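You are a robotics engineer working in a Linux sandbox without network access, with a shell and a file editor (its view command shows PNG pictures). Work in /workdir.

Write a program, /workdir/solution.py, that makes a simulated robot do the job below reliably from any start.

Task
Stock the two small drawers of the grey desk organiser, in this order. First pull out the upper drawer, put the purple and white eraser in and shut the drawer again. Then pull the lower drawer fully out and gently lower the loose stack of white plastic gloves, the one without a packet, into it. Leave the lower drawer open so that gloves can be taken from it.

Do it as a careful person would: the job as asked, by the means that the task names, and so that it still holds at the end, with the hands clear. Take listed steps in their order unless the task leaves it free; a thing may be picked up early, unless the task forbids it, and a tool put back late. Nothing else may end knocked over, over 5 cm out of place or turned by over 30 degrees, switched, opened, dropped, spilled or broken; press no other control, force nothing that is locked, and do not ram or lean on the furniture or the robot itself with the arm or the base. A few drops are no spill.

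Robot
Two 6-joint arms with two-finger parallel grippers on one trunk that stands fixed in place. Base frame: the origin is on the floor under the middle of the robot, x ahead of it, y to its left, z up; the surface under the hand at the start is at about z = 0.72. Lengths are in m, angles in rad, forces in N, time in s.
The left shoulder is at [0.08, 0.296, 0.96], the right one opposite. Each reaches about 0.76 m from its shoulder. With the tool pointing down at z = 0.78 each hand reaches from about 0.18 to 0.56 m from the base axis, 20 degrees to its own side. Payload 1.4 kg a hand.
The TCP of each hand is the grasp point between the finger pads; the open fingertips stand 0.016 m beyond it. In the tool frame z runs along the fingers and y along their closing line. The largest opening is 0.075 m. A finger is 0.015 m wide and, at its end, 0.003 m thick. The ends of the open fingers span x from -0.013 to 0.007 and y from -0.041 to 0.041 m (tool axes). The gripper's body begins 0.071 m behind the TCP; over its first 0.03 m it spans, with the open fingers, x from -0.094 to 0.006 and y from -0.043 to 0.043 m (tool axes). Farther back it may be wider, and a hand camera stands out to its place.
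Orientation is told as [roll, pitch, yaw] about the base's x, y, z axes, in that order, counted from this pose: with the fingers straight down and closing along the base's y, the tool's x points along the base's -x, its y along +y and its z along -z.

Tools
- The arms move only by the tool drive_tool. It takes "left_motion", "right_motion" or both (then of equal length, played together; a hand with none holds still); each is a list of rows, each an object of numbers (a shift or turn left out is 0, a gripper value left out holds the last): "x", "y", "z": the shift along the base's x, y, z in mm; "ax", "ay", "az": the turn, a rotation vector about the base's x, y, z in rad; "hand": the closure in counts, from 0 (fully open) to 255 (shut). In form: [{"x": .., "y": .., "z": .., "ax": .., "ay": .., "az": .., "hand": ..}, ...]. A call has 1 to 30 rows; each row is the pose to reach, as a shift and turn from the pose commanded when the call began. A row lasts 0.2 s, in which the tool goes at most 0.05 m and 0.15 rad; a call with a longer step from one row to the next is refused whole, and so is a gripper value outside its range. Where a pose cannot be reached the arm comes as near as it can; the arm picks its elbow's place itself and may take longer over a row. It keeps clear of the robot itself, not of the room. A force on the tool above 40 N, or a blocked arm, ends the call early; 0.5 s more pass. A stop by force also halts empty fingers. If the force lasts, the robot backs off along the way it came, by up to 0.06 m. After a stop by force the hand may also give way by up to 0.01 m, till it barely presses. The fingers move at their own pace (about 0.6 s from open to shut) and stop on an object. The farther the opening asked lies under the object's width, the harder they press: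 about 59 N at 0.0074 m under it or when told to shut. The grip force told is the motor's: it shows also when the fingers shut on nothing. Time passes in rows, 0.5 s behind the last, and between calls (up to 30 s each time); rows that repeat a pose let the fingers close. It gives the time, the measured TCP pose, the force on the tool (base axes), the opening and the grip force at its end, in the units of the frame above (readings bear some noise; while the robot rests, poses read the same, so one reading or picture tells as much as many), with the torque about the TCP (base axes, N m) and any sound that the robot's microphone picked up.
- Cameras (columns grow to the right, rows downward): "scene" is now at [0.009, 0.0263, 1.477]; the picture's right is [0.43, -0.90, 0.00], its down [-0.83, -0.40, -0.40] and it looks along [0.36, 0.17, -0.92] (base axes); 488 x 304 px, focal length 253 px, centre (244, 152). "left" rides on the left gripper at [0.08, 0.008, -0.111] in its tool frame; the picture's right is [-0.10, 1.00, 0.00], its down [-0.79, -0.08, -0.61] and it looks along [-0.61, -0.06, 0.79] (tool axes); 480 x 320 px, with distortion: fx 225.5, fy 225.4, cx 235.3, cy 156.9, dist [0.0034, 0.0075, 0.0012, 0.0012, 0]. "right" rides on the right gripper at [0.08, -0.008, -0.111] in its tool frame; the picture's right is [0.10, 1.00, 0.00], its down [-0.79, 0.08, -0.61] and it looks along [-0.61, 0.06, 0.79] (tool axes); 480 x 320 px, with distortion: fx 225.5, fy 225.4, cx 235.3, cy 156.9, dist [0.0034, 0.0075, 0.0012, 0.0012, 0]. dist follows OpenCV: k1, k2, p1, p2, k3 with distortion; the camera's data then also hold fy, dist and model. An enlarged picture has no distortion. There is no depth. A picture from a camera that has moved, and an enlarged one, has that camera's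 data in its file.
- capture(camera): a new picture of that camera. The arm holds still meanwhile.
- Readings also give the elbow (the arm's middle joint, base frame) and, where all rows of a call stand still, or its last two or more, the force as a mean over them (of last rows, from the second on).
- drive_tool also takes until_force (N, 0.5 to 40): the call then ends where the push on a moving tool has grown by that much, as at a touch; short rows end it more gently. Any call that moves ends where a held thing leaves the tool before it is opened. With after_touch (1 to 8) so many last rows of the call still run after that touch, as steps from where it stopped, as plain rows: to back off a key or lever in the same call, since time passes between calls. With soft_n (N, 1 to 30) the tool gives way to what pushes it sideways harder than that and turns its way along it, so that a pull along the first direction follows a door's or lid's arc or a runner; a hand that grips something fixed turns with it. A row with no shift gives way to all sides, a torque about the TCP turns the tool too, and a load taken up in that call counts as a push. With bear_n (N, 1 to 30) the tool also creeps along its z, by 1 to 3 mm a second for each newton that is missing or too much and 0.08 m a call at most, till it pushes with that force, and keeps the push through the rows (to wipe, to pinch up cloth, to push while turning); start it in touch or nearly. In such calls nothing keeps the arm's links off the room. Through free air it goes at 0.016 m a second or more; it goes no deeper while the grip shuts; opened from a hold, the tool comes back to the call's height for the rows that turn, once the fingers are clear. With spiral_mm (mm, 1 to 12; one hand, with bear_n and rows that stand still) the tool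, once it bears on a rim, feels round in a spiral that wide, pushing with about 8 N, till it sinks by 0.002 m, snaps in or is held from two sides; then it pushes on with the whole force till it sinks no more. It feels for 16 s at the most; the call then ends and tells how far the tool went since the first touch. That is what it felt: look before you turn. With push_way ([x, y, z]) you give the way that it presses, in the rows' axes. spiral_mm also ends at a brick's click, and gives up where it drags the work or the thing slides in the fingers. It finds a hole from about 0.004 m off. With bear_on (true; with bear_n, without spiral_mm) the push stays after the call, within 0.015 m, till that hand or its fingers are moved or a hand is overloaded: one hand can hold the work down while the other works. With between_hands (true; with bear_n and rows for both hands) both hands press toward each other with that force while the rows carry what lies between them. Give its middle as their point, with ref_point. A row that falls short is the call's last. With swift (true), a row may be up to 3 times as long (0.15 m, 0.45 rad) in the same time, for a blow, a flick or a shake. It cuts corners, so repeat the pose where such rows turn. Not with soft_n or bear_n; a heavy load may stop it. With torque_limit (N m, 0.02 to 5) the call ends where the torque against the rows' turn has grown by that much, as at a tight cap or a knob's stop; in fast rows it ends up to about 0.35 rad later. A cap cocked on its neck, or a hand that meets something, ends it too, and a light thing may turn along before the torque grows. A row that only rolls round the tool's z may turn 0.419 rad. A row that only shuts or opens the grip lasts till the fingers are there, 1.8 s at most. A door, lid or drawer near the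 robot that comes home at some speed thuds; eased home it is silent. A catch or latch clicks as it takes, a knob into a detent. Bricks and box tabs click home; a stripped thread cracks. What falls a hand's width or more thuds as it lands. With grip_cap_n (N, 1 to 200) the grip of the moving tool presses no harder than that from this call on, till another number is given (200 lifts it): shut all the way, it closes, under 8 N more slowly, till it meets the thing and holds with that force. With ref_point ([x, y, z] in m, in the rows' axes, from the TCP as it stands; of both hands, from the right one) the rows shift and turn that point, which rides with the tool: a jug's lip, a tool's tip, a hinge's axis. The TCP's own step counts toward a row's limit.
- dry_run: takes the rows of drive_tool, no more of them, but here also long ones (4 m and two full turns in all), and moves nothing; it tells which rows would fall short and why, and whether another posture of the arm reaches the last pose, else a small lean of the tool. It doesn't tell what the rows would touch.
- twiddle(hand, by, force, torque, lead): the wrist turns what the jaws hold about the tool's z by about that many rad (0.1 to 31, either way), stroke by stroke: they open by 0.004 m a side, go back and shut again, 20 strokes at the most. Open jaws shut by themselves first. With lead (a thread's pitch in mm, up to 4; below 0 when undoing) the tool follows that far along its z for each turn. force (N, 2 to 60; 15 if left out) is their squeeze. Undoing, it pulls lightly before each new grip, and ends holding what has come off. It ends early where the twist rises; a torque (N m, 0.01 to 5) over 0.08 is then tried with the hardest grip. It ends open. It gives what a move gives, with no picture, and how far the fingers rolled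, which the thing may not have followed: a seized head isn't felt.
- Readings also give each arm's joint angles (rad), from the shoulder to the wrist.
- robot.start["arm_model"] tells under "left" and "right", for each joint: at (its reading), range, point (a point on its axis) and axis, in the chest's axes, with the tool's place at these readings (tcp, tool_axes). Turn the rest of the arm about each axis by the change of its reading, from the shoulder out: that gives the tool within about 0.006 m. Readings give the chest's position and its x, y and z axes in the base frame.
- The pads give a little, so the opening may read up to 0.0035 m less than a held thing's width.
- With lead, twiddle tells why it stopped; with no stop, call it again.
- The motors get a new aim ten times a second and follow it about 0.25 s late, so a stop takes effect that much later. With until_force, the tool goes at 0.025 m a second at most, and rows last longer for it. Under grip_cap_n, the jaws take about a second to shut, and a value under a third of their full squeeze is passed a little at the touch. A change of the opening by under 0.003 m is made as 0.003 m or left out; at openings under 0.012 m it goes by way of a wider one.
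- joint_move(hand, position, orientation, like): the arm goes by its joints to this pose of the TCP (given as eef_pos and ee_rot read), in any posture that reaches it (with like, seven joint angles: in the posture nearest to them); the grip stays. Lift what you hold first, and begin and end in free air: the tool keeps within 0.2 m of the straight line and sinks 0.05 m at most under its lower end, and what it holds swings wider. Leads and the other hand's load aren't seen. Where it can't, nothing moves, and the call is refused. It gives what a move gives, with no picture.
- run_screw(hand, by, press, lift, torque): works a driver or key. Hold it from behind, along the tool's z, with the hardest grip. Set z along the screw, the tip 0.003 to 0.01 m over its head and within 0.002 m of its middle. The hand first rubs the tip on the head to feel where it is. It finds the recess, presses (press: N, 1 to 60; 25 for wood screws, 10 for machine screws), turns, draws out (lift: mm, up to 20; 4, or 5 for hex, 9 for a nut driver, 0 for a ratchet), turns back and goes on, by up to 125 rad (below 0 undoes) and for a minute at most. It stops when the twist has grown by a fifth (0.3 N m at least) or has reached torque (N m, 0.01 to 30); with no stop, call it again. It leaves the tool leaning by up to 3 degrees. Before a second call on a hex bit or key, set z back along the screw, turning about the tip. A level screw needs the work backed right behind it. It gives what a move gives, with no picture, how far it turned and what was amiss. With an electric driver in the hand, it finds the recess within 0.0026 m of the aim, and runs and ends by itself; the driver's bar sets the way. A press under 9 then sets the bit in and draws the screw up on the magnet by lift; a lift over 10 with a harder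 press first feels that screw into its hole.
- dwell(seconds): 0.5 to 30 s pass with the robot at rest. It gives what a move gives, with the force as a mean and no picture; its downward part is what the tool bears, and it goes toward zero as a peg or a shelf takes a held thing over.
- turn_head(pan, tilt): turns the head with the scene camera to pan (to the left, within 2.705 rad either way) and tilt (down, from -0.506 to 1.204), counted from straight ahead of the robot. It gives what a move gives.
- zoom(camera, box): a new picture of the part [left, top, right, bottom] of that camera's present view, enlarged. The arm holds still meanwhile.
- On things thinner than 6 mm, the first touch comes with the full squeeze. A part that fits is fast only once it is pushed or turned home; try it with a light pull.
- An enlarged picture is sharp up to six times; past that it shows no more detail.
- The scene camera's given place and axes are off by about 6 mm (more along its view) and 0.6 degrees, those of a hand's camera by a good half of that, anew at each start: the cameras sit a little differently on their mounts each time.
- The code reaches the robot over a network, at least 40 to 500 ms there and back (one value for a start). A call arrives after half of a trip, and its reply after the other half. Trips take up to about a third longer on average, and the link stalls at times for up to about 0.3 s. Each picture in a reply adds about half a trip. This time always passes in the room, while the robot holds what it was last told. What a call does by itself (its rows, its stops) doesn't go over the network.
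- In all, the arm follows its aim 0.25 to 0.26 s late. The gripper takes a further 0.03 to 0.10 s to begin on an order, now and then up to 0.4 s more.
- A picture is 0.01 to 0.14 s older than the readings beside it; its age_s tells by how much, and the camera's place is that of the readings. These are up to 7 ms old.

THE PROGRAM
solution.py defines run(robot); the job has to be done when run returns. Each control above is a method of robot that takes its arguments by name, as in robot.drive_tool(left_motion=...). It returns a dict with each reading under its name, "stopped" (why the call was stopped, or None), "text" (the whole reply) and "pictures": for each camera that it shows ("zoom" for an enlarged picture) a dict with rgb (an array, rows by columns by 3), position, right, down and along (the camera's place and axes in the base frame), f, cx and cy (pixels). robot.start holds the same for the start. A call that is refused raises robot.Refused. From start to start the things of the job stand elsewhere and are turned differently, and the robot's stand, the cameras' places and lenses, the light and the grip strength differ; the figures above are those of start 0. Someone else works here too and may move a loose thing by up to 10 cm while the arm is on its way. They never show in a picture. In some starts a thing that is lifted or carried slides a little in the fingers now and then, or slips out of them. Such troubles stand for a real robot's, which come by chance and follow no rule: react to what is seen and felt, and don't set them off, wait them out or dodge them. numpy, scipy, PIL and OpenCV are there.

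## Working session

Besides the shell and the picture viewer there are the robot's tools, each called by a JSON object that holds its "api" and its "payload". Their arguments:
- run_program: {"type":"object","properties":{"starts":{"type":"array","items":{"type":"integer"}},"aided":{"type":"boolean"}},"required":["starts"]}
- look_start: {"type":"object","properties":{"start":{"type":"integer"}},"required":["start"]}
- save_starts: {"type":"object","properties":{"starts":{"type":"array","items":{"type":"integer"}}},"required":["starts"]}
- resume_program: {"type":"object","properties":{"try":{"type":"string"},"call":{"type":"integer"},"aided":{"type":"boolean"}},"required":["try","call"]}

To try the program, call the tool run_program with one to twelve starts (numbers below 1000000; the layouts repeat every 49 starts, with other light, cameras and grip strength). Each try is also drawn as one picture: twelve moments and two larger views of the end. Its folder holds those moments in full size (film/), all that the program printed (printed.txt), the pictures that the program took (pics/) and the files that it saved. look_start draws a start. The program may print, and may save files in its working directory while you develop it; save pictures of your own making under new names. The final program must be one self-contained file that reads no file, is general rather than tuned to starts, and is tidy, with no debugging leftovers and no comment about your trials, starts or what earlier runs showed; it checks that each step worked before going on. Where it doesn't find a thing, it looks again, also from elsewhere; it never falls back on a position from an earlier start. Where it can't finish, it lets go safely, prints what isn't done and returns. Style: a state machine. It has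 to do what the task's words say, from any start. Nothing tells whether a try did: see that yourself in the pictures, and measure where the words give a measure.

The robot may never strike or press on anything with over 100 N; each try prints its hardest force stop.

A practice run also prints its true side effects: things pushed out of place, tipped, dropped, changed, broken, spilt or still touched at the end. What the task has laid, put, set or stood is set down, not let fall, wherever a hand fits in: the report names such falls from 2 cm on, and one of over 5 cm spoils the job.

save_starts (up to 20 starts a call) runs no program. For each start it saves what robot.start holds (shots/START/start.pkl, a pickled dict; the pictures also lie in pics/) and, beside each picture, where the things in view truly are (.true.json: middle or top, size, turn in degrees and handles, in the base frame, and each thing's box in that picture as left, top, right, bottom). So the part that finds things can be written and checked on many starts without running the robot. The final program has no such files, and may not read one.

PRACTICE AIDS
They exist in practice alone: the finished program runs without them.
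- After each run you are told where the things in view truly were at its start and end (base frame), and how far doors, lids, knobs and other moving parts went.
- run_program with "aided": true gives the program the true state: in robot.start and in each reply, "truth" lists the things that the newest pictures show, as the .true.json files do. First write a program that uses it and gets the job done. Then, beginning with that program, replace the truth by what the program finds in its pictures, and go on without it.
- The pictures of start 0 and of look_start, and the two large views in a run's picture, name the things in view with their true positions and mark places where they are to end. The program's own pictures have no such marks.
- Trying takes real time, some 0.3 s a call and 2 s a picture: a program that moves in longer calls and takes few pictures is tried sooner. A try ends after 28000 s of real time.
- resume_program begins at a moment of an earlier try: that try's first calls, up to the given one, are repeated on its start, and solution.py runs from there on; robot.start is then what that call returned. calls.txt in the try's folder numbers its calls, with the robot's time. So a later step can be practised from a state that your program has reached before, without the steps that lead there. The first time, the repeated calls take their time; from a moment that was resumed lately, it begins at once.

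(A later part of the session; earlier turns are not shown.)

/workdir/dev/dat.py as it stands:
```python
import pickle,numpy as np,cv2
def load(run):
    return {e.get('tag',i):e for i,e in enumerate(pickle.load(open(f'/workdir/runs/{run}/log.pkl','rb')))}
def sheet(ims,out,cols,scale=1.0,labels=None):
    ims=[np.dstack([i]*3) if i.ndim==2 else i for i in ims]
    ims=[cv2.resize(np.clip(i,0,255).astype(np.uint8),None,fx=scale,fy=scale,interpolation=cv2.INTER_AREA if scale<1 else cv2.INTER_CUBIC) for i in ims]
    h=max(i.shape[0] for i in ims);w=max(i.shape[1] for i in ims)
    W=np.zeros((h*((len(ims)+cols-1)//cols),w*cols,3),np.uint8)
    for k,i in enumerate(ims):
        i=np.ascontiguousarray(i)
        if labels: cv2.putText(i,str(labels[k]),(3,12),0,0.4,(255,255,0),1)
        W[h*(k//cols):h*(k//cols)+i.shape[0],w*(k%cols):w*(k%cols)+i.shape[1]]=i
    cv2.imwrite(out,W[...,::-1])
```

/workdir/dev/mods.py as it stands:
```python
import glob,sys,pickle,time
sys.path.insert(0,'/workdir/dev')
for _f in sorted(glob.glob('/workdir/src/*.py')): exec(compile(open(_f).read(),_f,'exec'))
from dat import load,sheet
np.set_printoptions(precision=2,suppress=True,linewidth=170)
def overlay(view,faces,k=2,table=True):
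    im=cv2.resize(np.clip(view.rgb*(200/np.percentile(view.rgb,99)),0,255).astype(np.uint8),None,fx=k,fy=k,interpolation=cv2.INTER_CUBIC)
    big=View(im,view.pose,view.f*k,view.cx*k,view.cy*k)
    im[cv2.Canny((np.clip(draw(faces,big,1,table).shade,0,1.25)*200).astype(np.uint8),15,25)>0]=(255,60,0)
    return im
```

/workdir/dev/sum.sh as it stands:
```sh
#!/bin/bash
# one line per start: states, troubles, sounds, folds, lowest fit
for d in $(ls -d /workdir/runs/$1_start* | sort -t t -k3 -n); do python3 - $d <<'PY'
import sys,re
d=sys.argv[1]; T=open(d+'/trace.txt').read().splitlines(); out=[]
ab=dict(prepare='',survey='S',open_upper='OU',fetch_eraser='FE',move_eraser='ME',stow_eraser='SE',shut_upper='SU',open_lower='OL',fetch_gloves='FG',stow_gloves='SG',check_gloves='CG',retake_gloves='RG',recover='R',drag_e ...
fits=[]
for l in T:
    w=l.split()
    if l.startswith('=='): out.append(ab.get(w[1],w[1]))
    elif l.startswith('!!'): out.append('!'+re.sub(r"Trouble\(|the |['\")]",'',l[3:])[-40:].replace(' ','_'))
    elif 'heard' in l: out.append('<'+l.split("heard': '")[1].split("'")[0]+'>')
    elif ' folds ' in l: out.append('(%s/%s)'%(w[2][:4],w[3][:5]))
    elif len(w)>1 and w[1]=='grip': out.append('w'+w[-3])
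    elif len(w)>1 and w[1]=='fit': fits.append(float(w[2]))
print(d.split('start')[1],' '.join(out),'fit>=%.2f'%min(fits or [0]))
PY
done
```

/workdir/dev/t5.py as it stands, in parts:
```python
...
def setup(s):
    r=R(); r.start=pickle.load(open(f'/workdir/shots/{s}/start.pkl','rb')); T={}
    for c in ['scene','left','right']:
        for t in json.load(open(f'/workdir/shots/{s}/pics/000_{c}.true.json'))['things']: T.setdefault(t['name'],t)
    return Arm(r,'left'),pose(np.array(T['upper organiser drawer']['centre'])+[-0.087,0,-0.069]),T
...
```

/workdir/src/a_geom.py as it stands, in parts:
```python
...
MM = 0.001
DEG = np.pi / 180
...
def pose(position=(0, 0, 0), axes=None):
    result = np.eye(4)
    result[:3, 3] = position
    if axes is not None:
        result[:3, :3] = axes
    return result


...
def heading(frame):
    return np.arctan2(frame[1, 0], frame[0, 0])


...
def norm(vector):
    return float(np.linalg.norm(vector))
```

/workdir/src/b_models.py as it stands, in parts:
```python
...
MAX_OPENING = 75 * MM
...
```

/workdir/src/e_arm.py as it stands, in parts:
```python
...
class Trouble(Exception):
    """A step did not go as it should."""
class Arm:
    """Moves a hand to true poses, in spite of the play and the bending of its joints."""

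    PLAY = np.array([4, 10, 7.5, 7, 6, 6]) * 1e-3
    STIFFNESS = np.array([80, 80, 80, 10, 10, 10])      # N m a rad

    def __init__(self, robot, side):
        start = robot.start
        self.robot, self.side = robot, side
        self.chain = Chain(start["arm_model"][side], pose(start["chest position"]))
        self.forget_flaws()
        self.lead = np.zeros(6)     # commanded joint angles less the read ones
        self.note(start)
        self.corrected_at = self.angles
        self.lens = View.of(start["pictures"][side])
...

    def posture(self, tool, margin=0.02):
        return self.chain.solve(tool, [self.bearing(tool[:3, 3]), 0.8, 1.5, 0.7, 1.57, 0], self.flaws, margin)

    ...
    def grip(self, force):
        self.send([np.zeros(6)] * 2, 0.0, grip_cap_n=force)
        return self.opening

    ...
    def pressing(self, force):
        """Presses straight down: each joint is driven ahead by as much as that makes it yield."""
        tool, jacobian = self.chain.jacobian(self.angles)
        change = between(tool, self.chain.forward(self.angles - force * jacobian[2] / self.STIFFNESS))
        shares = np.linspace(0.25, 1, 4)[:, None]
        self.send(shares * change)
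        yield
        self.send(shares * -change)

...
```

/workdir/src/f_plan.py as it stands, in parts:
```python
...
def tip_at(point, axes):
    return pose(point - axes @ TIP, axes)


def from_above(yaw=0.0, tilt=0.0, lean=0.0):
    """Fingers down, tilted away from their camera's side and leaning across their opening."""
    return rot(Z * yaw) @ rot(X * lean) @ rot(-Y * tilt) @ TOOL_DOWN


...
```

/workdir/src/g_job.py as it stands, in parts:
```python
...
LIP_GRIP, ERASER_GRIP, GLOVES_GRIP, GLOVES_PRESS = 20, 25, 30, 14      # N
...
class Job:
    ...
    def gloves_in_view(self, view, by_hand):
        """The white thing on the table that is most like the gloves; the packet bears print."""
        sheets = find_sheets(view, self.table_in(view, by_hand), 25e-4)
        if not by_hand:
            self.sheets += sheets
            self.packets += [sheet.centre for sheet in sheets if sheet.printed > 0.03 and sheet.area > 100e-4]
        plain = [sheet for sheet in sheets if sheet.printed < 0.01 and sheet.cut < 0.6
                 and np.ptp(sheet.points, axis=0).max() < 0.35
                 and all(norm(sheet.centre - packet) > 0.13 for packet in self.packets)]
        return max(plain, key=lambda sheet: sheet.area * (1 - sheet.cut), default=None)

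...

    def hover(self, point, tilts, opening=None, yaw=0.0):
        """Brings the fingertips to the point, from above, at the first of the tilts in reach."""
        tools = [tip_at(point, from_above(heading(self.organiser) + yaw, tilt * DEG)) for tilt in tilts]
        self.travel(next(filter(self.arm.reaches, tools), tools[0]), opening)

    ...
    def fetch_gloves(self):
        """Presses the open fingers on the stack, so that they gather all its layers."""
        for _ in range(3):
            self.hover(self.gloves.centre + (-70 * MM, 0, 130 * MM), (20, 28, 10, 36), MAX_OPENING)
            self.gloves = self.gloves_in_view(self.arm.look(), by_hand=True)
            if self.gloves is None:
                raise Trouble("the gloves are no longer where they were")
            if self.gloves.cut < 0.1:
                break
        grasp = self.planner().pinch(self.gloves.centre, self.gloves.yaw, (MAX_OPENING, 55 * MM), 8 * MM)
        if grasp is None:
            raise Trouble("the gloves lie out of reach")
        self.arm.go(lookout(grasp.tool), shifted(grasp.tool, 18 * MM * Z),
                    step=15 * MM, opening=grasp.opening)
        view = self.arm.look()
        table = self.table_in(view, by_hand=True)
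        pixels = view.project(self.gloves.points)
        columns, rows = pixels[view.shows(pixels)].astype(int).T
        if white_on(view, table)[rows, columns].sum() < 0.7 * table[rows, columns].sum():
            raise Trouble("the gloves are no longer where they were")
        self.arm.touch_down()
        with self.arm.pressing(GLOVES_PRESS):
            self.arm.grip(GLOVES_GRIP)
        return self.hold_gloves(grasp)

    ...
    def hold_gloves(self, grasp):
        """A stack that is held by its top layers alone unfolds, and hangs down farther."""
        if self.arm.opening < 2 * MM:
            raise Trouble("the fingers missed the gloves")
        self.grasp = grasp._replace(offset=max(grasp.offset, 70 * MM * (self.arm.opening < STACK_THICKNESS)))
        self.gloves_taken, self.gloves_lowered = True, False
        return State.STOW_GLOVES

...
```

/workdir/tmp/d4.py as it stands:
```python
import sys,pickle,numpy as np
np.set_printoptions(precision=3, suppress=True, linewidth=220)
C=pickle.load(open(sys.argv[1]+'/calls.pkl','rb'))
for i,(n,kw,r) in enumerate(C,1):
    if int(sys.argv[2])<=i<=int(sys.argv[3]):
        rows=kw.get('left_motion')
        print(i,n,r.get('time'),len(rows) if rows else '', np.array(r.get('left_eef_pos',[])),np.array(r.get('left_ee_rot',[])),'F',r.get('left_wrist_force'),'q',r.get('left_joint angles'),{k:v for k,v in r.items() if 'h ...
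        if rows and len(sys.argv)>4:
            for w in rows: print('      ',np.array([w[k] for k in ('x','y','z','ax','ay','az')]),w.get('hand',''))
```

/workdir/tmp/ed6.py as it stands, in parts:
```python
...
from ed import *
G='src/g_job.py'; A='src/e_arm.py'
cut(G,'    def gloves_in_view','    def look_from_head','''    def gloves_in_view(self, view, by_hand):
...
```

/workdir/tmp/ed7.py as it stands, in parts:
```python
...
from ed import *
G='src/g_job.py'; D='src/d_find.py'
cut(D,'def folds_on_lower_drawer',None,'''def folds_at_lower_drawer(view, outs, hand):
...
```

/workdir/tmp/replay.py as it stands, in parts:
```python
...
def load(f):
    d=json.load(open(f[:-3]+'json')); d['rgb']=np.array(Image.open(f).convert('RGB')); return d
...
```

```bash
cd /workdir; dev/sum.sh 033; sed -n '/== fetch_gloves/,$p' runs/033_start6006/trace.txt | cut -c1-220 | head -90
```

```text
64  S OU w3.0 FE w21.3 SE SU OL w3.8 FG w9.1 SG CG (0.30/0.000) fit>=0.51
77  S FE w21.3 ME S OU w2.9 FE w21.3 SE SU <thud> OL w3.6 FG w9.2 SG CG (0.31/0.000) fit>=0.53
89  S OU w3.2 FE w21.3 SE SU <thud> OL w3.0 FG w9.1 SG CG (0.32/0.000) fit>=0.54
100  S OU w2.6 FE !eraser_is_no_longer_where_it_was R S SU S FE w21.2 ME S OU w3.2 FE w21.2 SE SU <thud> OL w4.1 FG w9.6 SG CG (0.33/0.000) fit>=0.55
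126  S FE OU w3.0 FE w21.3 SE SU OL w3.0 FG w9.3 SG CG (0.28/0.000) fit>=0.58
6006  S FE w21.2 ME S OU w2.9 FE w21.2 SE SU <thud> OL w4.1 FG !cked;_commanded_pose_is_now_measured_one R S FG !cked;_commanded_pose_is_now_measured_one R S FG !cked;_commanded_pose_is_now_measured_one R S FG !cked;_commanded_pose_is_now_measured_one R S FG !cked;_commanded_pose_is_now_measured_one R S FG !gloves_are_no_longer_where_they_were R S FG !gloves_are_no_longer_where_they_were R S FG !gloves_are_no_longer_where_they_were R S FG !cked;_commanded_pose_is_now_measured_one R S FG !side;_commanded_pose_is_now_measured_one R S FG !gloves_are_no_longer_where_they_were R fit>=0.55
== fetch_gloves call 93 t 216.9
95   sheets [([-150, -215], 'a189 c0.00 p0.000')]
95 gloves ([-150.0, -215.0, 4.0], 5, 'a 189 cut 0.00')
98 touch_down [-146.7 -216.4   25.7] -> [-142.4 -219.5    9.1] w 74.8 tilt 35
  call 100 drive_tool stopped in row 2 (left hand): the arm was blocked; the commanded pose is now the measured one {}
!! Trouble('stopped in row 2 (left hand): the arm was blocked; the commanded pose is now the measured one')
== recover call 100 t 235.3
102 release [-128.6 -234.1   11.2] -> [-132.6 -231.1    9. ] w 34.5 tilt 37
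== survey call 103 t 239.9
107   sheets [([-79, 662], 'a132 c0.76 p0.000'), ([-75, 405], 'a318 c0.00 p0.118'), ([-141, -226], 'a148 c0.00 p0.000')]
107 gloves ([-141.0, -226.0, 4.0], 5, 'a 148 cut 0.00')
== fetch_gloves call 107 t 247.5
109   sheets [([-134, -230], 'a155 c0.14 p0.000'), ([136, -628], 'a27 c0.01 p0.000')]
109 gloves ([-134.0, -230.0, 4.0], 5, 'a 155 cut 0.14')
111   sheets [([-129, -231], 'a151 c0.28 p0.000'), ([145, -632], 'a30 c0.48 p0.000')]
111 gloves ([-129.0, -231.0, 4.0], -6, 'a 151 cut 0.28')
113   sheets [([-124, -229], 'a143 c0.45 p0.000'), ([148, -627], 'a27 c0.49 p0.000')]
113 gloves ([-124.0, -229.0, 4.0], -5, 'a 143 cut 0.45')
117 touch_down [-123.  -229.6   32.2] -> [-115.9 -235.2   10.8] w 74.5 tilt 42
  call 118 drive_tool stopped in row 4 (left hand): the arm was blocked; the commanded pose is now the measured one {}
!! Trouble('stopped in row 4 (left hand): the arm was blocked; the commanded pose is now the measured one')
== recover call 118 t 270.9
120 release [-105.5 -241.7   11.2] -> [-105.5 -241.6   11.2] w 74.5 tilt 44
== survey call 121 t 275.3
125   sheets [([-78, 662], 'a131 c0.76 p0.000'), ([-74, 405], 'a318 c0.00 p0.118'), ([-133, -232], 'a156 c0.00 p0.000')]
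125 gloves ([-133.0, -232.0, 4.0], 8, 'a 156 cut 0.00')
== fetch_gloves call 125 t 282.9
127   sheets [([-123, -236], 'a156 c0.33 p0.000'), ([141, -630], 'a28 c0.32 p0.000')]
127 gloves ([-123.0, -236.0, 4.0], -1, 'a 156 cut 0.33')
129   sheets [([-118, -235], 'a150 c0.41 p0.000'), ([145, -626], 'a26 c0.47 p0.000')]
129 gloves ([-118.0, -235.0, 4.0], 0, 'a 150 cut 0.41')
131   sheets [([-117, -235], 'a148 c0.43 p0.000'), ([145, -628], 'a27 c0.43 p0.000')]
131 gloves ([-117.0, -235.0, 4.0], 0, 'a 148 cut 0.43')
134 touch_down [-117.7 -232.9   25.5] -> [-113.  -236.5   10.7] w 74.5 tilt 40
  call 136 drive_tool stopped in row 2 (left hand): the arm was blocked; the commanded pose is now the measured one {}
!! Trouble('stopped in row 2 (left hand): the arm was blocked; the commanded pose is now the measured one')
== recover call 136 t 306.2
138 release [-100.3 -243.2   10.8] -> [-100.3 -243.2   10.9] w 33.6 tilt 44
== survey call 139 t 310.8
143   sheets [([-79, 662], 'a131 c0.76 p0.000'), ([-75, 405], 'a318 c0.00 p0.118'), ([-121, -233], 'a132 c0.00 p0.000')]
143 gloves ([-121.0, -233.0, 4.0], 3, 'a 132 cut 0.00')
== fetch_gloves call 143 t 318.5
145   sheets [([-110, -237], 'a138 c0.26 p0.000'), ([140, -631], 'a28 c0.29 p0.000')]
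145 gloves ([-110.0, -237.0, 4.0], -7, 'a 138 cut 0.26')
147   sheets [([-103, -237], 'a130 c0.32 p0.000')]
147 gloves ([-103.0, -237.0, 4.0], -7, 'a 130 cut 0.32')
149   sheets [([-101, -237], 'a128 c0.37 p0.000')]
149 gloves ([-101.0, -237.0, 4.0], -7, 'a 128 cut 0.37')
152 touch_down [-111.1 -227.    27.3] -> [-108.4 -228.9   11.2] w 75.1 tilt 40
  call 153 drive_tool stopped in row 4 (left hand): the arm was blocked; the commanded pose is now the measured one {}
!! Trouble('stopped in row 4 (left hand): the arm was blocked; the commanded pose is now the measured one')
== recover call 153 t 340.1
155 release [-103.8 -234.8    9.8] -> [-103.8 -234.8    9.9] w 75.1 tilt 41
== survey call 156 t 344.5
160   sheets [([-79, 662], 'a132 c0.76 p0.000'), ([-75, 405], 'a318 c0.00 p0.118'), ([-112, -238], 'a139 c0.00 p0.000')]
160 gloves ([-112.0, -238.0, 4.0], 3, 'a 139 cut 0.00')
== fetch_gloves call 160 t 352.1
162   sheets [([-95, -245], 'a132 c0.45 p0.000'), ([139, -630], 'a25 c0.06 p0.000')]
162 gloves ([-95.0, -245.0, 4.0], -7, 'a 132 cut 0.45')
164   sheets [([-101, -241], 'a147 c0.00 p0.000'), ([105, -799], 'a85 c0.35 p0.000')]
164 gloves ([-101.0, -241.0, 4.0], 2, 'a 147 cut 0.00')
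167 touch_down [-112.5 -231.8   25. ] -> [-109.3 -233.9    9.4] w 75.1 tilt 40
  call 169 drive_tool stopped in row 2 (left hand): the arm was blocked; the commanded pose is now the measured one {}
!! Trouble('stopped in row 2 (left hand): the arm was blocked; the commanded pose is now the measured one')
== recover call 169 t 377.5
171 release [ -91.5 -235.3   11. ] -> [ -92.6 -234.6   10.4] w 34.2 tilt 43
== survey call 172 t 382.0
176   sheets [([-78, 662], 'a131 c0.76 p0.000'), ([-74, 405], 'a318 c0.00 p0.118'), ([-89, -234], 'a121 c0.00 p0.000')]
176 gloves ([-89.0, -234.0, 4.0], -8, 'a 121 cut 0.00')
== fetch_gloves call 176 t 389.6
178   sheets [([-95, -233], 'a115 c0.24 p0.000'), ([95, -777], 'a188 c0.31 p0.000')]
178 gloves ([95.0, -777.0, 4.0], 37, 'a 188 cut 0.31')
180   sheets []
180 gloves None
!! Trouble('the gloves are no longer where they were')
== recover call 180 t 402.8
182 release [-173.9 -486.   152.8] -> [-173.9 -486.   152.8] w 75.1 tilt 82
== survey call 182 t 405.5
187   sheets [([-78, 662], 'a132 c0.76 p0.000'), ([-74, 405], 'a317 c0.00 p0.116'), ([-89, -234], 'a120 c0.00 p0.000')]
187 gloves ([-89.0, -234.0, 4.0], -8, 'a 120 cut 0.00')
== fetch_gloves call 187 t 415.0
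189   sheets [([-94, -234], 'a110 c0.41 p0.000'), ([97, -769], 'a205 c0.44 p0.000')]
189 gloves ([97.0, -769.0, 4.0], 37, 'a 205 cut 0.44')
191   sheets []
191 gloves None
!! Trouble('the gloves are no longer where they were')
== recover call 191 t 428.1
193 release [-169.  -480.2  150.3] -> [-169.  -480.2  150.3] w 75.1 tilt 81
== survey call 193 t 430.6
198   sheets [([-78, 662], 'a131 c0.76 p0.000'), ([-74, 405], 'a318 c0.00 p0.118'), ([-89, -234], 'a120 c0.00 p0.000')]
```

View /workdir/runs/033_start6006/film.png

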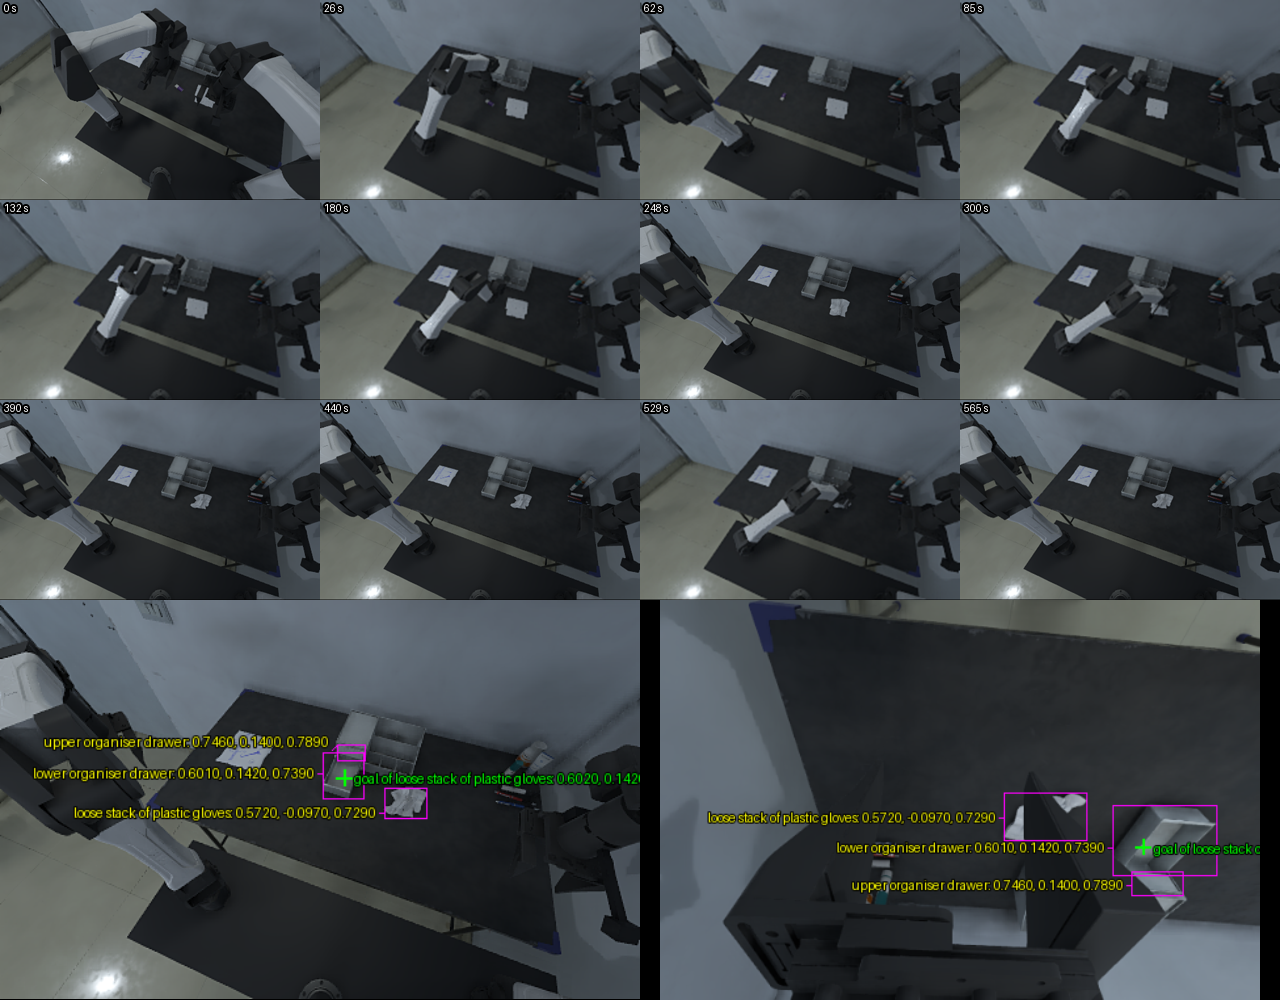

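```bash
cd /workdir; echo 033/6006; python3 tmp/d4.py runs/033_start6006 96 102 rows | grep -v '^       \[0. 0. 0. 0. 0. 0.\] $' | tail -22;  python3 tmp/d4.py runs/033_start6006 115 119 rows | grep -v '^       \[0. 0. 0. 0. 0. 0.\] $' | tail -9; echo 029/6006; python3 tmp/d4.py runs/029_start6006 99 102 rows| grep -v '^       \[0. 0. 0. 0. 0. 0.\] $'; python3 - <<'EOF'
import pickle,glob,numpy as np
np.set_printoptions(precision=3, suppress=True, linewidth=220)
for d in sorted(glob.glob('runs/02[2359]_start*')+glob.glob('runs/033_start*')):
    C=pickle.load(open(d+'/calls.pkl','rb'))
    for i,(n,kw,r) in enumerate(C):
        if kw.get('grip_cap_n')==30 and 'bear_n' in C[i-2][1]:
            w=C[i-1][1]['left_motion'][-1]; v=np.array([w[k] for k in ('x','y','z','ax','ay','az')]); a=C[i-2][2]; b=C[i-1][2]
            got=(np.array(b['left_eef_pos'])-a['left_eef_pos'])*1000; got2=(np.array(r['left_eef_pos'])-a['left_eef_pos'])*1000
            print(d[5:],'elbow',a['left_joint angles'][3],'cmd %.0f mm %.2f rad'%(np.linalg.norm(v[:3]),np.linalg.norm(v[3:])),'got',got.round(0),got2.round(0),'gap %.0f'%np.linalg.norm(v[:3]-got2),'F',b['left_wrist_force'],'w',r['left_width'],'STOP' if r['stopped'] else '')
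EOF
```

```text
033/6006
       [ 49.13   -3.793 -59.553  -0.027  -0.218  -0.183] 
       [ 50.958  -4.078 -61.741  -0.027  -0.227  -0.189] 
       [ 51.568  -4.173 -62.47   -0.027  -0.23   -0.191] 
       [ 59.516 -10.038 -69.882  -0.046  -0.235  -0.194] 
       [ 65.383 -11.216 -81.505  -0.046  -0.234  -0.194] 
       [ 71.244 -12.389 -93.126  -0.046  -0.234  -0.194] 
       [  77.1    -13.557 -104.744   -0.047   -0.234   -0.194] 
       [  80.61   -14.254 -111.712   -0.047   -0.234   -0.194] 
       [  82.364  -14.602 -115.196   -0.047   -0.234   -0.194] 
       [  82.939  -14.709 -116.361   -0.047   -0.234   -0.194] 
97 zoom None  [] [] F None q None {}
98 drive_tool 229.3 8 [ 0.513 -0.062  0.736] [ 0.089 -0.548 -0.293] F [-5.1, 2.9, 2.1] q [0.733, 1.232, 0.0, 0.906, 0.534, 1.876, 0.391] {}
99 drive_tool 230.8 4 [ 0.512 -0.062  0.733] [ 0.081 -0.532 -0.293] F [-5.8, 4.8, 16.5] q [0.73, 1.243, 0.0, 0.894, 0.546, 1.862, 0.391] {}
       [-13.652   9.862 -17.945   0.034   0.054  -0.003] 
       [-27.304  19.725 -35.89    0.068   0.107  -0.005] 
       [-40.956  29.587 -53.835   0.102   0.161  -0.008] 
       [-54.608  39.45  -71.779   0.137   0.214  -0.01 ] 
100 drive_tool 235.3 2 [ 0.527 -0.077  0.736] [ 0.031 -0.611 -0.263] F [8.3, -8.1, -1.1] q [0.731, 1.257, 0.0, 0.881, 0.457, 1.862, 0.396] {}
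       [0. 0. 0. 0. 0. 0.] 255
101 dwell 236.5  [ 0.526 -0.076  0.736] [ 0.033 -0.609 -0.264] F [3.7, -3.0, -0.1] q [0.731, 1.255, 0.0, 0.881, 0.461, 1.862, 0.396] {}
102 drive_tool 237.8 2 [ 0.523 -0.073  0.735] [ 0.047 -0.588 -0.275] F [0.6, 0.1, -0.4] q [0.733, 1.257, 0.0, 0.878, 0.487, 1.862, 0.394] {}
       [0. 0. 0. 0. 0. 0.] 139
115 zoom None  [] [] F None q None {}
116 drive_tool 266.7 8 [ 0.533 -0.073  0.735] [ 0.086 -0.635 -0.48 ] F [-4.6, 3.5, 2.7] q [0.714, 1.22, 0.0, 0.977, 0.337, 1.792, 0.192] {}
117 drive_tool 269.0 8 [ 0.539 -0.077  0.734] [ 0.077 -0.666 -0.476] F [-3.5, 2.0, 3.6] q [0.714, 1.236, 0.0, 0.967, 0.302, 1.792, 0.19] {}
118 drive_tool 270.9 4 [ 0.549 -0.084  0.733] [ 0.087 -0.707 -0.484] F [3.9, -3.5, -0.3] q [0.716, 1.265, 0.0, 0.925, 0.272, 1.808, 0.182] {}
       [-16.496  12.484 -21.453   0.045   0.064  -0.003] 
       [-32.993  24.969 -42.906   0.091   0.128  -0.006] 
       [-49.489  37.453 -64.359   0.136   0.192  -0.009] 
       [-65.985  49.938 -85.813   0.181   0.255  -0.012] 
119 dwell 272.1  [ 0.549 -0.084  0.733] [ 0.087 -0.707 -0.482] F [2.4, -2.2, -1.5] q [0.716, 1.265, 0.0, 0.925, 0.272, 1.806, 0.182] {}
029/6006
99 drive_tool 222.8 8 [ 0.507 -0.062  0.739] [ 0.112 -0.559 -0.047] F [-0.1, 0.6, 2.8] q [0.763, 1.307, 0.0, 0.735, 0.733, 2.014, 0.665] {}
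100 drive_tool 224.2 4 [ 0.504 -0.061  0.735] [ 0.101 -0.538 -0.047] F [-4.1, 3.7, 16.1] q [0.757, 1.309, 0.0, 0.74, 0.733, 1.993, 0.661] {}
       [-12.211   8.131 -17.292   0.027   0.05   -0.003] 
       [-24.423  16.262 -34.584   0.054   0.101  -0.005] 
       [-36.634  24.393 -51.876   0.081   0.151  -0.008] 
       [-48.845  32.524 -69.168   0.108   0.201  -0.01 ] 
101 drive_tool 228.3 2 [ 0.509 -0.066  0.734] [ 0.08  -0.555 -0.037] F [-2.2, 2.2, 15.5] q [0.757, 1.323, 0.0, 0.721, 0.714, 1.991, 0.661] {}
       [0. 0. 0. 0. 0. 0.] 255
102 drive_tool 229.7 4 [ 0.51  -0.065  0.737] [ 0.084 -0.562 -0.035] F [-2.6, 2.6, 2.9] q [0.759, 1.316, 0.0, 0.726, 0.714, 1.998, 0.663] {}
       [12.211 -8.131 17.292 -0.027 -0.05   0.003] 
       [ 24.423 -16.262  34.584  -0.054  -0.101   0.005] 
       [ 36.634 -24.393  51.876  -0.081  -0.151   0.008] 
       [ 48.845 -32.524  69.168  -0.108  -0.201   0.01 ] 
022_start57 elbow 1.218 cmd 72 mm 0.18 rad got [-2.  1. -3.] [ 2. -3. -3.] gap 73 F [-2.5, 1.0, 17.5] w 0.0116 
022_start58 elbow 0.836 cmd 76 mm 0.18 rad got [-1.  1. -3.] [ 1. -0. -3.] gap 74 F [3.8, -6.1, 16.7] w 0.0096 
022_start60 elbow 1.196 cmd 76 mm 0.19 rad got [-2.  0. -3.] [-0. -1. -3.] gap 73 F [0.5, -1.7, 16.4] w 0.0099 
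022_start63 elbow 1.504 cmd 70 mm 0.19 rad got [-3. -0. -4.] [-2. -1. -4.] gap 67 F [-4.3, 2.5, 17.0] w 0.0097 
022_start64 elbow 0.724 cmd 92 mm 0.23 rad got [-2.  1. -4.] [-0.  1. -5.] gap 87 F [1.7, -2.4, 16.1] w 0.0091 
022_start72 elbow 1.234 cmd 75 mm 0.19 rad got [-3.  0. -4.] [-1. -6. -3.] gap 76 F [-3.7, 3.3, 16.5] w 0.0092 
022_start73 elbow 1.689 cmd 58 mm 0.16 rad got [-1.  0. -2.] [ 4. -6. -2.] gap 62 F [-0.9, 0.2, 18.5] w 0.0092 
022_start77 elbow 0.599 cmd 88 mm 0.22 rad got [-2.  0. -3.] [  6. -10.  -2.] gap 94 F [-0.7, -0.2, 17.5] w 0.0083 
022_start79 elbow 0.93 cmd 79 mm 0.20 rad got [-3. -1. -4.] [ 0. -6. -4.] gap 79 F [-2.5, 4.1, 15.4] w 0.0103 
022_start80 elbow 1.204 cmd 77 mm 0.20 rad got [-2.  1. -3.] [ 3. -1. -3.] gap 77 F [-5.0, 3.6, 19.1] w 0.0096 
022_start81 elbow 1.047 cmd 86 mm 0.23 rad got [-3. -1. -6.] [-2. -2. -6.] gap 82 F [2.2, -2.2, 15.5] w 0.0077 
022_start82 elbow 1.211 cmd 77 mm 0.20 rad got [-2. -0. -4.] [ 1. -1. -4.] gap 75 F [-0.4, -0.6, 16.1] w 0.0106 
023_start77 elbow 0.71 cmd 91 mm 0.23 rad got [-1. -1. -3.] [ 4. -9. -3.] gap 94 F [0.3, -0.2, 16.3] w 0.0106 
023_start80 elbow 1.213 cmd 74 mm 0.19 rad got [-2.  1. -3.] [ 1.  1. -3.] gap 72 F [0.6, -0.9, 16.3] w 0.0096 
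023_start85 elbow 0.871 cmd 80 mm 0.20 rad got [-2. -0. -4.] [-0.  1. -5.] gap 76 F [-1.2, 0.7, 14.6] w 0.0095 
023_start86 elbow 1.121 cmd 75 mm 0.19 rad got [-1.  1. -3.] [ 3.  0. -3.] gap 75 F [-2.7, 1.2, 19.2] w 0.0094 
023_start87 elbow 1.513 cmd 71 mm 0.19 rad got [-3. -0. -3.] [-2.  1. -3.] gap 67 F [-1.0, 0.3, 15.8] w 0.0094 
023_start88 elbow 1.463 cmd 69 mm 0.18 rad got [-2. -1. -3.] [-0. -1. -3.] gap 68 F [-4.5, 3.7, 16.7] w 0.0124 
023_start89 elbow 0.75 cmd 91 mm 0.23 rad got [-2.  2. -4.] [ 1. -6. -5.] gap 90 F [0.6, -0.2, 16.5] w 0.0075 
023_start90 elbow 1.314 cmd 77 mm 0.20 rad got [-3.  1. -5.] [-3.  2. -5.] gap 70 F [0.3, 0.1, 15.0] w 0.0095 
023_start91 elbow 1.258 cmd 73 mm 0.19 rad got [-2.  1. -4.] [-2.  2. -5.] gap 68 F [-4.5, 4.4, 16.2] w 0.0101 
023_start92 elbow 1.203 cmd 78 mm 0.20 rad got [-2.  1. -4.] [-1.  0. -4.] gap 74 F [1.8, -2.8, 15.8] w 0.0092 
023_start94 elbow 1.264 cmd 80 mm 0.21 rad got [-3. -0. -5.] [-0. -3. -5.] gap 78 F [-3.5, 1.8, 15.7] w 0.0075 
023_start95 elbow 1.52 cmd 70 mm 0.19 rad got [-1.  0. -4.] [-1.  0. -4.] gap 68 F [-1.0, -0.8, 15.8] w 0.0096 
025_start100 elbow 1.136 cmd 65 mm 0.15 rad got [-1.  1. -2.] [ 1.  2. -3.] gap 63 F [-0.7, 1.2, 16.3] w 0.0113 
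025_start101 elbow 1.506 cmd 69 mm 0.18 rad got [-2.  0. -3.] [-1.  1. -3.] gap 66 F [-3.1, 3.0, 16.5] w 0.0099 
025_start102 elbow 1.649 cmd 58 mm 0.16 rad got [-2. -0. -2.] [ 3. -7. -1.] gap 62 F [-3.1, 2.3, 18.1] w 0.0104 
025_start103 elbow 1.312 cmd 78 mm 0.21 rad got [-4.  1. -6.] [-3.  2. -6.] gap 71 F [-0.1, -0.9, 15.5] w 0.0104 
025_start104 elbow 1.4 cmd 66 mm 0.17 rad got [-0.  1. -2.] [ 5. -7. -2.] gap 70 F [-6.6, 4.7, 19.7] w 0.0092 
025_start105 elbow 1.251 cmd 73 mm 0.19 rad got [-2.  1. -4.] [-1.  1. -4.] gap 70 F [-2.6, 2.6, 16.4] w 0.0096 
025_start107 elbow 0.867 cmd 77 mm 0.19 rad got [-1.  1. -3.] [ 3. -6. -3.] gap 80 F [0.2, -0.6, 19.3] w 0.011 
025_start126 elbow 0.942 cmd 98 mm 0.25 rad got [-2. -0. -3.] [ 4. -6. -4.] gap 100 F [-2.7, 2.2, 16.5] w 0.0096 
025_start96 elbow 1.297 cmd 75 mm 0.20 rad got [-2.  0. -4.] [-1. -0. -4.] gap 72 F [0.2, -0.1, 15.0] w 0.0103 
025_start97 elbow 1.541 cmd 75 mm 0.21 rad got [-3. -1. -5.] [-2.  1. -5.] gap 70 F [-1.3, 0.1, 15.4] w 0.009 
025_start98 elbow 1.445 cmd 62 mm 0.16 rad got [-1.  1. -2.] [ 3. -1. -2.] gap 63 F [-1.2, -0.4, 19.3] w 0.01 
025_start99 elbow 1.541 cmd 70 mm 0.19 rad got [-3. -0. -5.] [-0. -6. -4.] gap 72 F [-1.5, 2.2, 15.3] w 0.0122 
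029_start6006 elbow 0.735 cmd 91 mm 0.23 rad got [-2.  1. -4.] [ 2. -4. -5.] gap 90 F [-4.1, 3.7, 16.1] w 0.0078 
033_start100 elbow 1.126 cmd 66 mm 0.16 rad got [-2.  2. -1.] [ 3. -1. -2.] gap 67 F [-0.9, 0.1, 19.6] w 0.0096 
033_start126 elbow 0.916 cmd 97 mm 0.25 rad got [-1.  0. -3.] [ 3. -7. -4.] gap 99 F [-5.9, 5.4, 16.6] w 0.0093 
033_start6006 elbow 0.906 cmd 98 mm 0.25 rad got [-1.  0. -3.] [ 13. -15.  -0.] gap 113 F [-5.8, 4.8, 16.5] w 0.0087 STOP
033_start6006 elbow 0.805 cmd 115 mm 0.30 rad got [-1.  1. -4.] [12. -7. -2.] gap 124 F [-6.1, 4.8, 17.8] w 0.0099 STOP
033_start6006 elbow 0.897 cmd 120 mm 0.31 rad got [ 0.  1. -4.] [17. -2.  0.] gap 131 F [-6.5, 4.8, 17.9] w 0.009 STOP
033_start6006 elbow 0.869 cmd 118 mm 0.31 rad got [-5. -0. -4.] [  4. -15.  -2.] gap 125 F [-6.7, 5.7, 17.8] w 0.0096 STOP
033_start64 elbow 0.866 cmd 96 mm 0.25 rad got [-3.  1. -5.] [-1. -5. -5.] gap 94 F [-4.4, 4.4, 15.5] w 0.0091 
033_start77 elbow 0.946 cmd 98 mm 0.25 rad got [-1.  0. -3.] [ 4. -7. -4.] gap 100 F [-7.1, 5.4, 17.4] w 0.0092 
033_start89 elbow 0.827 cmd 93 mm 0.24 rad got [-1.  1. -3.] [ 4. -8. -4.] gap 96 F [-0.3, 0.1, 15.5] w 0.0091 
```

```bash
cd /workdir; cat dev/replay.py dev/tw1.py; cd dev; python3 - <<'EOF'
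from mods import *
L=pickle.load(open('/workdir/runs/033_start6006/log.pkl','rb'))
es=[e for e in L if 'fetch_gloves' in e['tag'] and int(e['tag'].split()[0]) in (95,97,109,111,113,164,178,180)]
sheet([np.clip(e['pic']['rgb']*1.3,0,255) for e in es],'/workdir/tmp/a.png',4,1.0,[e['tag'] for e in es])
for e in es: print(e['tag'],e['state']['left_eef_pos'],e['state']['left_ee_rot'],e['state']['left_joint angles'])
EOF
```

```text
def run(robot):
    import pickle
    np.set_printoptions(precision=1, suppress=True, linewidth=200)
    d='/workdir/runs/023_start88/'
    C=pickle.load(open(d+'calls.pkl','rb')); L=pickle.load(open(d+'log.pkl','rb')); S=pickle.load(open(d+'start.pkl','rb'))
    e=[e for e in L if e['tag'].split()[0]=='61'][0]; eye=e['eye']; cam=e['fit']['camera']; outs=e['fit']['outs']
    read0=View.of(e['pic']).pose; ims=[]
    for i in range(61,69):
        n,kw,r0=C[i]; r=getattr(robot,n)(**kw)
        v=View.of(robot.zoom(camera='left',box=list(FRONT_BOX))['pictures']['zoom'])
        guess=cam@inverse(read0)@v.pose
        f=locate_organiser(v.at(guess),outs,placed(hand_faces(r['left_width']),inverse(eye)),[],.004)
        print(i+1,'%.2f'%f.score,'read',apply(guess@inverse(eye),TIP)/MM,'seen',apply(f.camera@inverse(eye),TIP)/MM,'w',r['left_width'],r['left_eef_pos'],r0['left_eef_pos'])
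def tweak(job,robot,note):
    # always drag, twice, then stop
    n=[0]
    def choose():
        e=robot.thing('eraser'); note('eraser truth',e and (e['centre'],e['yaw']))
        n[0]+=1
        return State.DRAG_ERASER if n[0]<3 and job.eraser else State.DONE
    job.choose=choose
    t=Planner.touch
    def touch(s,*a):
        g=t(s,*a); note('touch',a[1]/MM,g and (round(g.tilt/DEG),round(g.offset/MM),np.round(g.tool[:3,1],2))); return g
    Planner.touch=touch
    sh=job.arm.shift
    def shift(*a):
        note('  before lift tip',apply(inverse(job.organiser),job.arm.tip)/MM,'tilt',np.arccos(-job.arm.tool[2,2])/DEG,'F',robot.last['left_wrist_force']); sh(*a)
    job.arm.shift=shift
95 fetch_gloves [0.4265, -0.0427, 0.8694] [0.08, -0.295, -0.105] [0.78, 0.984, 0.0, 0.798, 1.178, 1.817, 0.665]
97 fetch_gloves [0.5084, -0.0584, 0.7531] [0.099, -0.527, -0.298] [0.733, 1.192, 0.0, 0.909, 0.593, 1.876, 0.391]
109 fetch_gloves [0.4442, -0.0639, 0.8695] [0.094, -0.429, -0.12] [0.817, 1.012, 0.0, 0.759, 1.093, 1.916, 0.668]
111 fetch_gloves [0.4513, -0.0722, 0.855] [0.125, -0.56, -0.152] [0.85, 0.953, 0.0, 0.96, 0.86, 2.021, 0.649]
113 fetch_gloves [0.4568, -0.0718, 0.8618] [0.12, -0.572, -0.136] [0.843, 0.956, 0.0, 0.93, 0.876, 2.026, 0.654]
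164 fetch_gloves [0.4788, -0.0712, 0.8532] [-0.026, -0.43, -0.098] [0.75, 1.101, 0.0, 0.66, 1.016, 1.806, 0.604]
178 fetch_gloves [0.4969, -0.0778, 0.8677] [-0.082, -0.475, -0.073] [0.733, 1.127, 0.0, 0.569, 1.012, 1.787, 0.592]
180 fetch_gloves [0.4834, -0.3268, 0.8573] [-1.262, -0.813, 0.576] [0.983, 1.415, 0.0, 0.639, -0.269, 1.78, 0.778]
```

View /workdir/tmp/a.png

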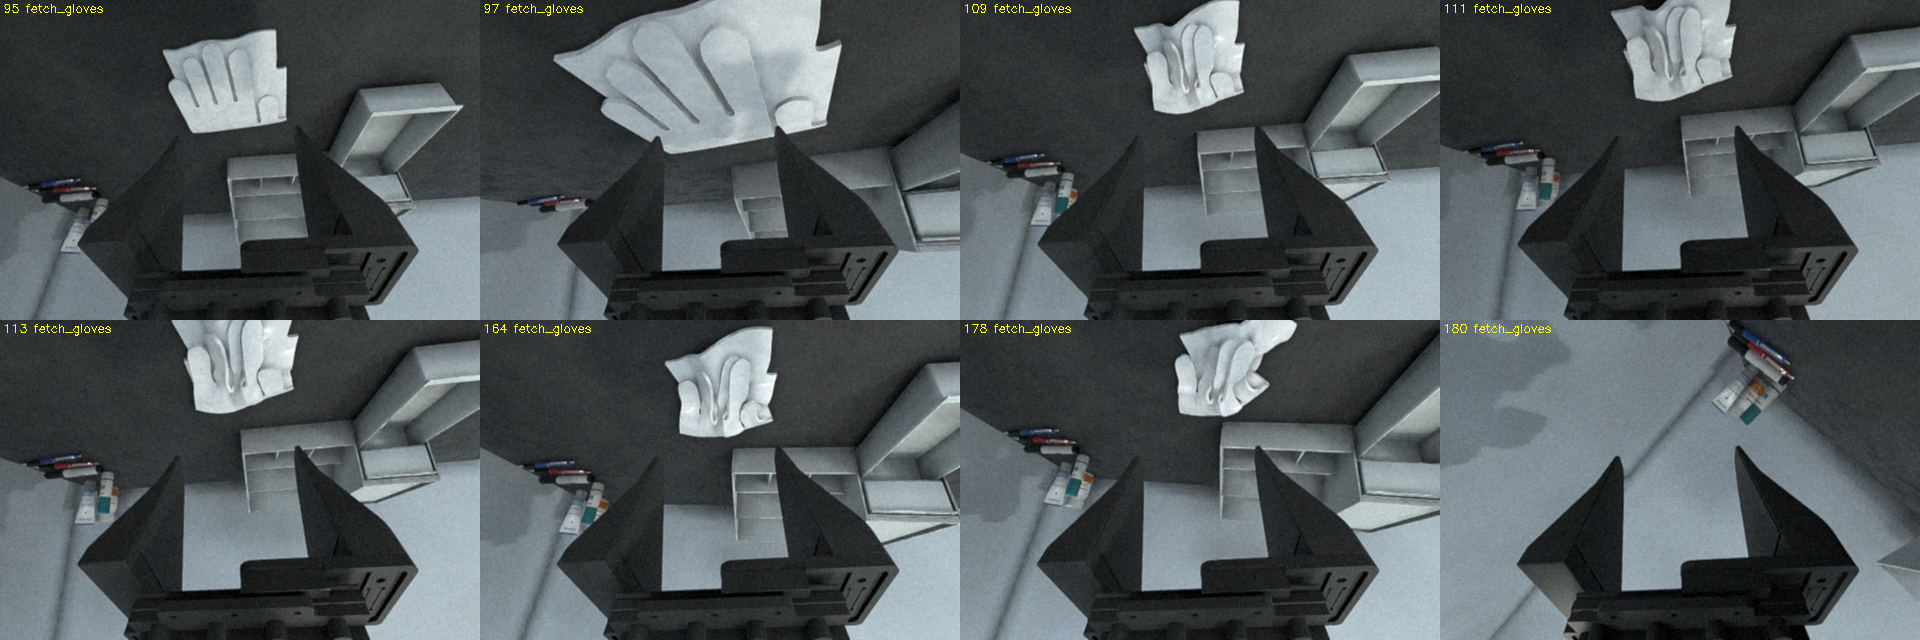

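```bash
cd /workdir; python3 - <<'EOF'
def sub(f,a,b):
    s=open(f).read(); assert s.count(a)==1,(f,a); open(f,'w').write(s.replace(a,b))
sub('src/e_arm.py','''    STIFFNESS = np.array([80, 80, 80, 10, 10, 10])      # N m a rad
''','''    STIFFNESS = np.array([80, 80, 80, 10, 10, 10])      # N m a rad
    MOST_AHEAD = 85 * MM    # a command much farther from the tool counts as a blocked arm
''')
sub('src/e_arm.py','''        shares = np.linspace(0.25, 1, 4)[:, None]
''','''        shares = np.linspace(0.25, 1, 4)[:, None] * min(1, self.MOST_AHEAD / norm(change[:3]))
''')
sub('src/e_arm.py','''    def posture(self, tool, margin=0.02):
''','''    def within_span(self, point):
        return norm(point - self.chain.points[0]) < 0.8

    def posture(self, tool, margin=0.02):
''')
sub('src/g_job.py','''                 and np.ptp(sheet.points, axis=0).max() < 0.35
''','''                 and np.ptp(sheet.points, axis=0).max() < 0.35 and self.arm.within_span(sheet.centre)
''')
sub('src/g_job.py','''    def hover(self, point, tilts, opening=None, yaw=0.0):
        """Brings the fingertips to the point, from above, at the first of the tilts in reach."""
        tools = [tip_at(point, from_above(heading(self.organiser) + yaw, tilt * DEG)) for tilt in tilts]
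''','''    def hover(self, point, tilts, opening=None, yaw=0.0, short=0.0):
        """Brings the fingertips to the point, or that short of it, at the first of the tilts in reach."""
        tools = [tip_at(point, from_above(heading(self.organiser) + yaw, tilt * DEG)) @ pose(-short * Z)
                 for tilt in tilts]
''')
sub('src/g_job.py','''            self.hover(self.gloves.centre + (-70 * MM, 0, 130 * MM), (20, 28, 10, 36), MAX_OPENING)
''','''            self.hover(self.gloves.centre - 22 * MM * X, (20, 28, 10, 36), MAX_OPENING, short=140 * MM)
''')
sub('src/g_job.py','''        with self.arm.pressing(GLOVES_PRESS):
            self.arm.grip(GLOVES_GRIP)
''','''        with suppress(Trouble), self.arm.pressing(GLOVES_PRESS):    # a stop only ends the press
            self.arm.grip(GLOVES_GRIP)
''')
sub('src/g_job.py','''        if self.arm.opening < 2 * MM:
            raise Trouble("the fingers missed the gloves")
''','''        if not 2 * MM < self.arm.opening < 25 * MM:
            raise Trouble("the fingers missed the gloves")
''')
EOF
cd dev; python3 - <<'EOF'
from t5 import *
from collections import defaultdict
G=defaultdict(list)
for s in range(49):
    a,O,T=setup(s); g=np.array(T['loose stack of plastic gloves']['centre']); G[tuple(O[:2,3].round(2)),round(norm(g-a.chain.points[0]),2)].append(s)
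for k in sorted(G): print(k,G[k])
print(a.chain.points[0])
EOF
grep -h " grip .*w " /workdir/runs/02[0-7]*/trace.txt | awk '{print $(NF-2)}' | sort -n | tail -3; grep -B3 -h "== stow_gloves" /workdir/runs/0*/trace.txt | grep " grip " | awk '{print $(NF-2)}' | sort -n | tr '\n' ' '; cd ..; dev/build.sh dev/rec.py dev/main.py
```

```text
((np.float64(0.56), np.float64(0.14)), 0.54) [7, 8, 23]
((np.float64(0.56), np.float64(0.19)), 0.51) [0, 1, 12, 14, 17, 19, 20, 26, 27, 34]
((np.float64(0.56), np.float64(0.24)), 0.48) [4, 13, 24]
((np.float64(0.61), np.float64(0.14)), 0.57) [9, 18, 30, 35]
((np.float64(0.61), np.float64(0.19)), 0.54) [2, 5, 21, 22, 25, 29, 41, 42, 44, 47]
((np.float64(0.61), np.float64(0.24)), 0.52) [3, 6, 10, 38, 39, 46, 48]
((np.float64(0.66), np.float64(0.14)), 0.61) [15, 16, 28, 40]
((np.float64(0.66), np.float64(0.19)), 0.58) [32, 36]
((np.float64(0.66), np.float64(0.24)), 0.56) [11, 31, 33, 37, 43, 45]
[0.06 0.3  0.92]
21.8
22.0
22.3
2.0 2.5 4.0 4.8 5.3 5.5 5.9 6.8 6.8 7.1 7.2 7.2 7.4 7.5 7.5 7.5 7.6 7.7 7.8 8.0 8.2 8.3 8.4 8.7 8.7 8.9 9.0 9.1 9.1 9.1 9.1 9.2 9.2 9.2 9.2 9.2 9.2 9.3 9.4 9.4 9.4 9.5 9.5 9.5 9.5 9.5 9.6 9.6 9.6 9.6 9.6 9.6 9.6 9.6 9.6 9.6 9.6 9.7 9.7 9.9 9.9 9.9 9.9 9.9 10.0 10.1 10.1 10.2 10.3 10.3 10.3 10.3 10.4 10.4 10.6 10.6 11.0 11.0 11.0 11.1 11.2 11.3 11.4 11.6 12.2 12.4 12.4 1727 solution.py
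```

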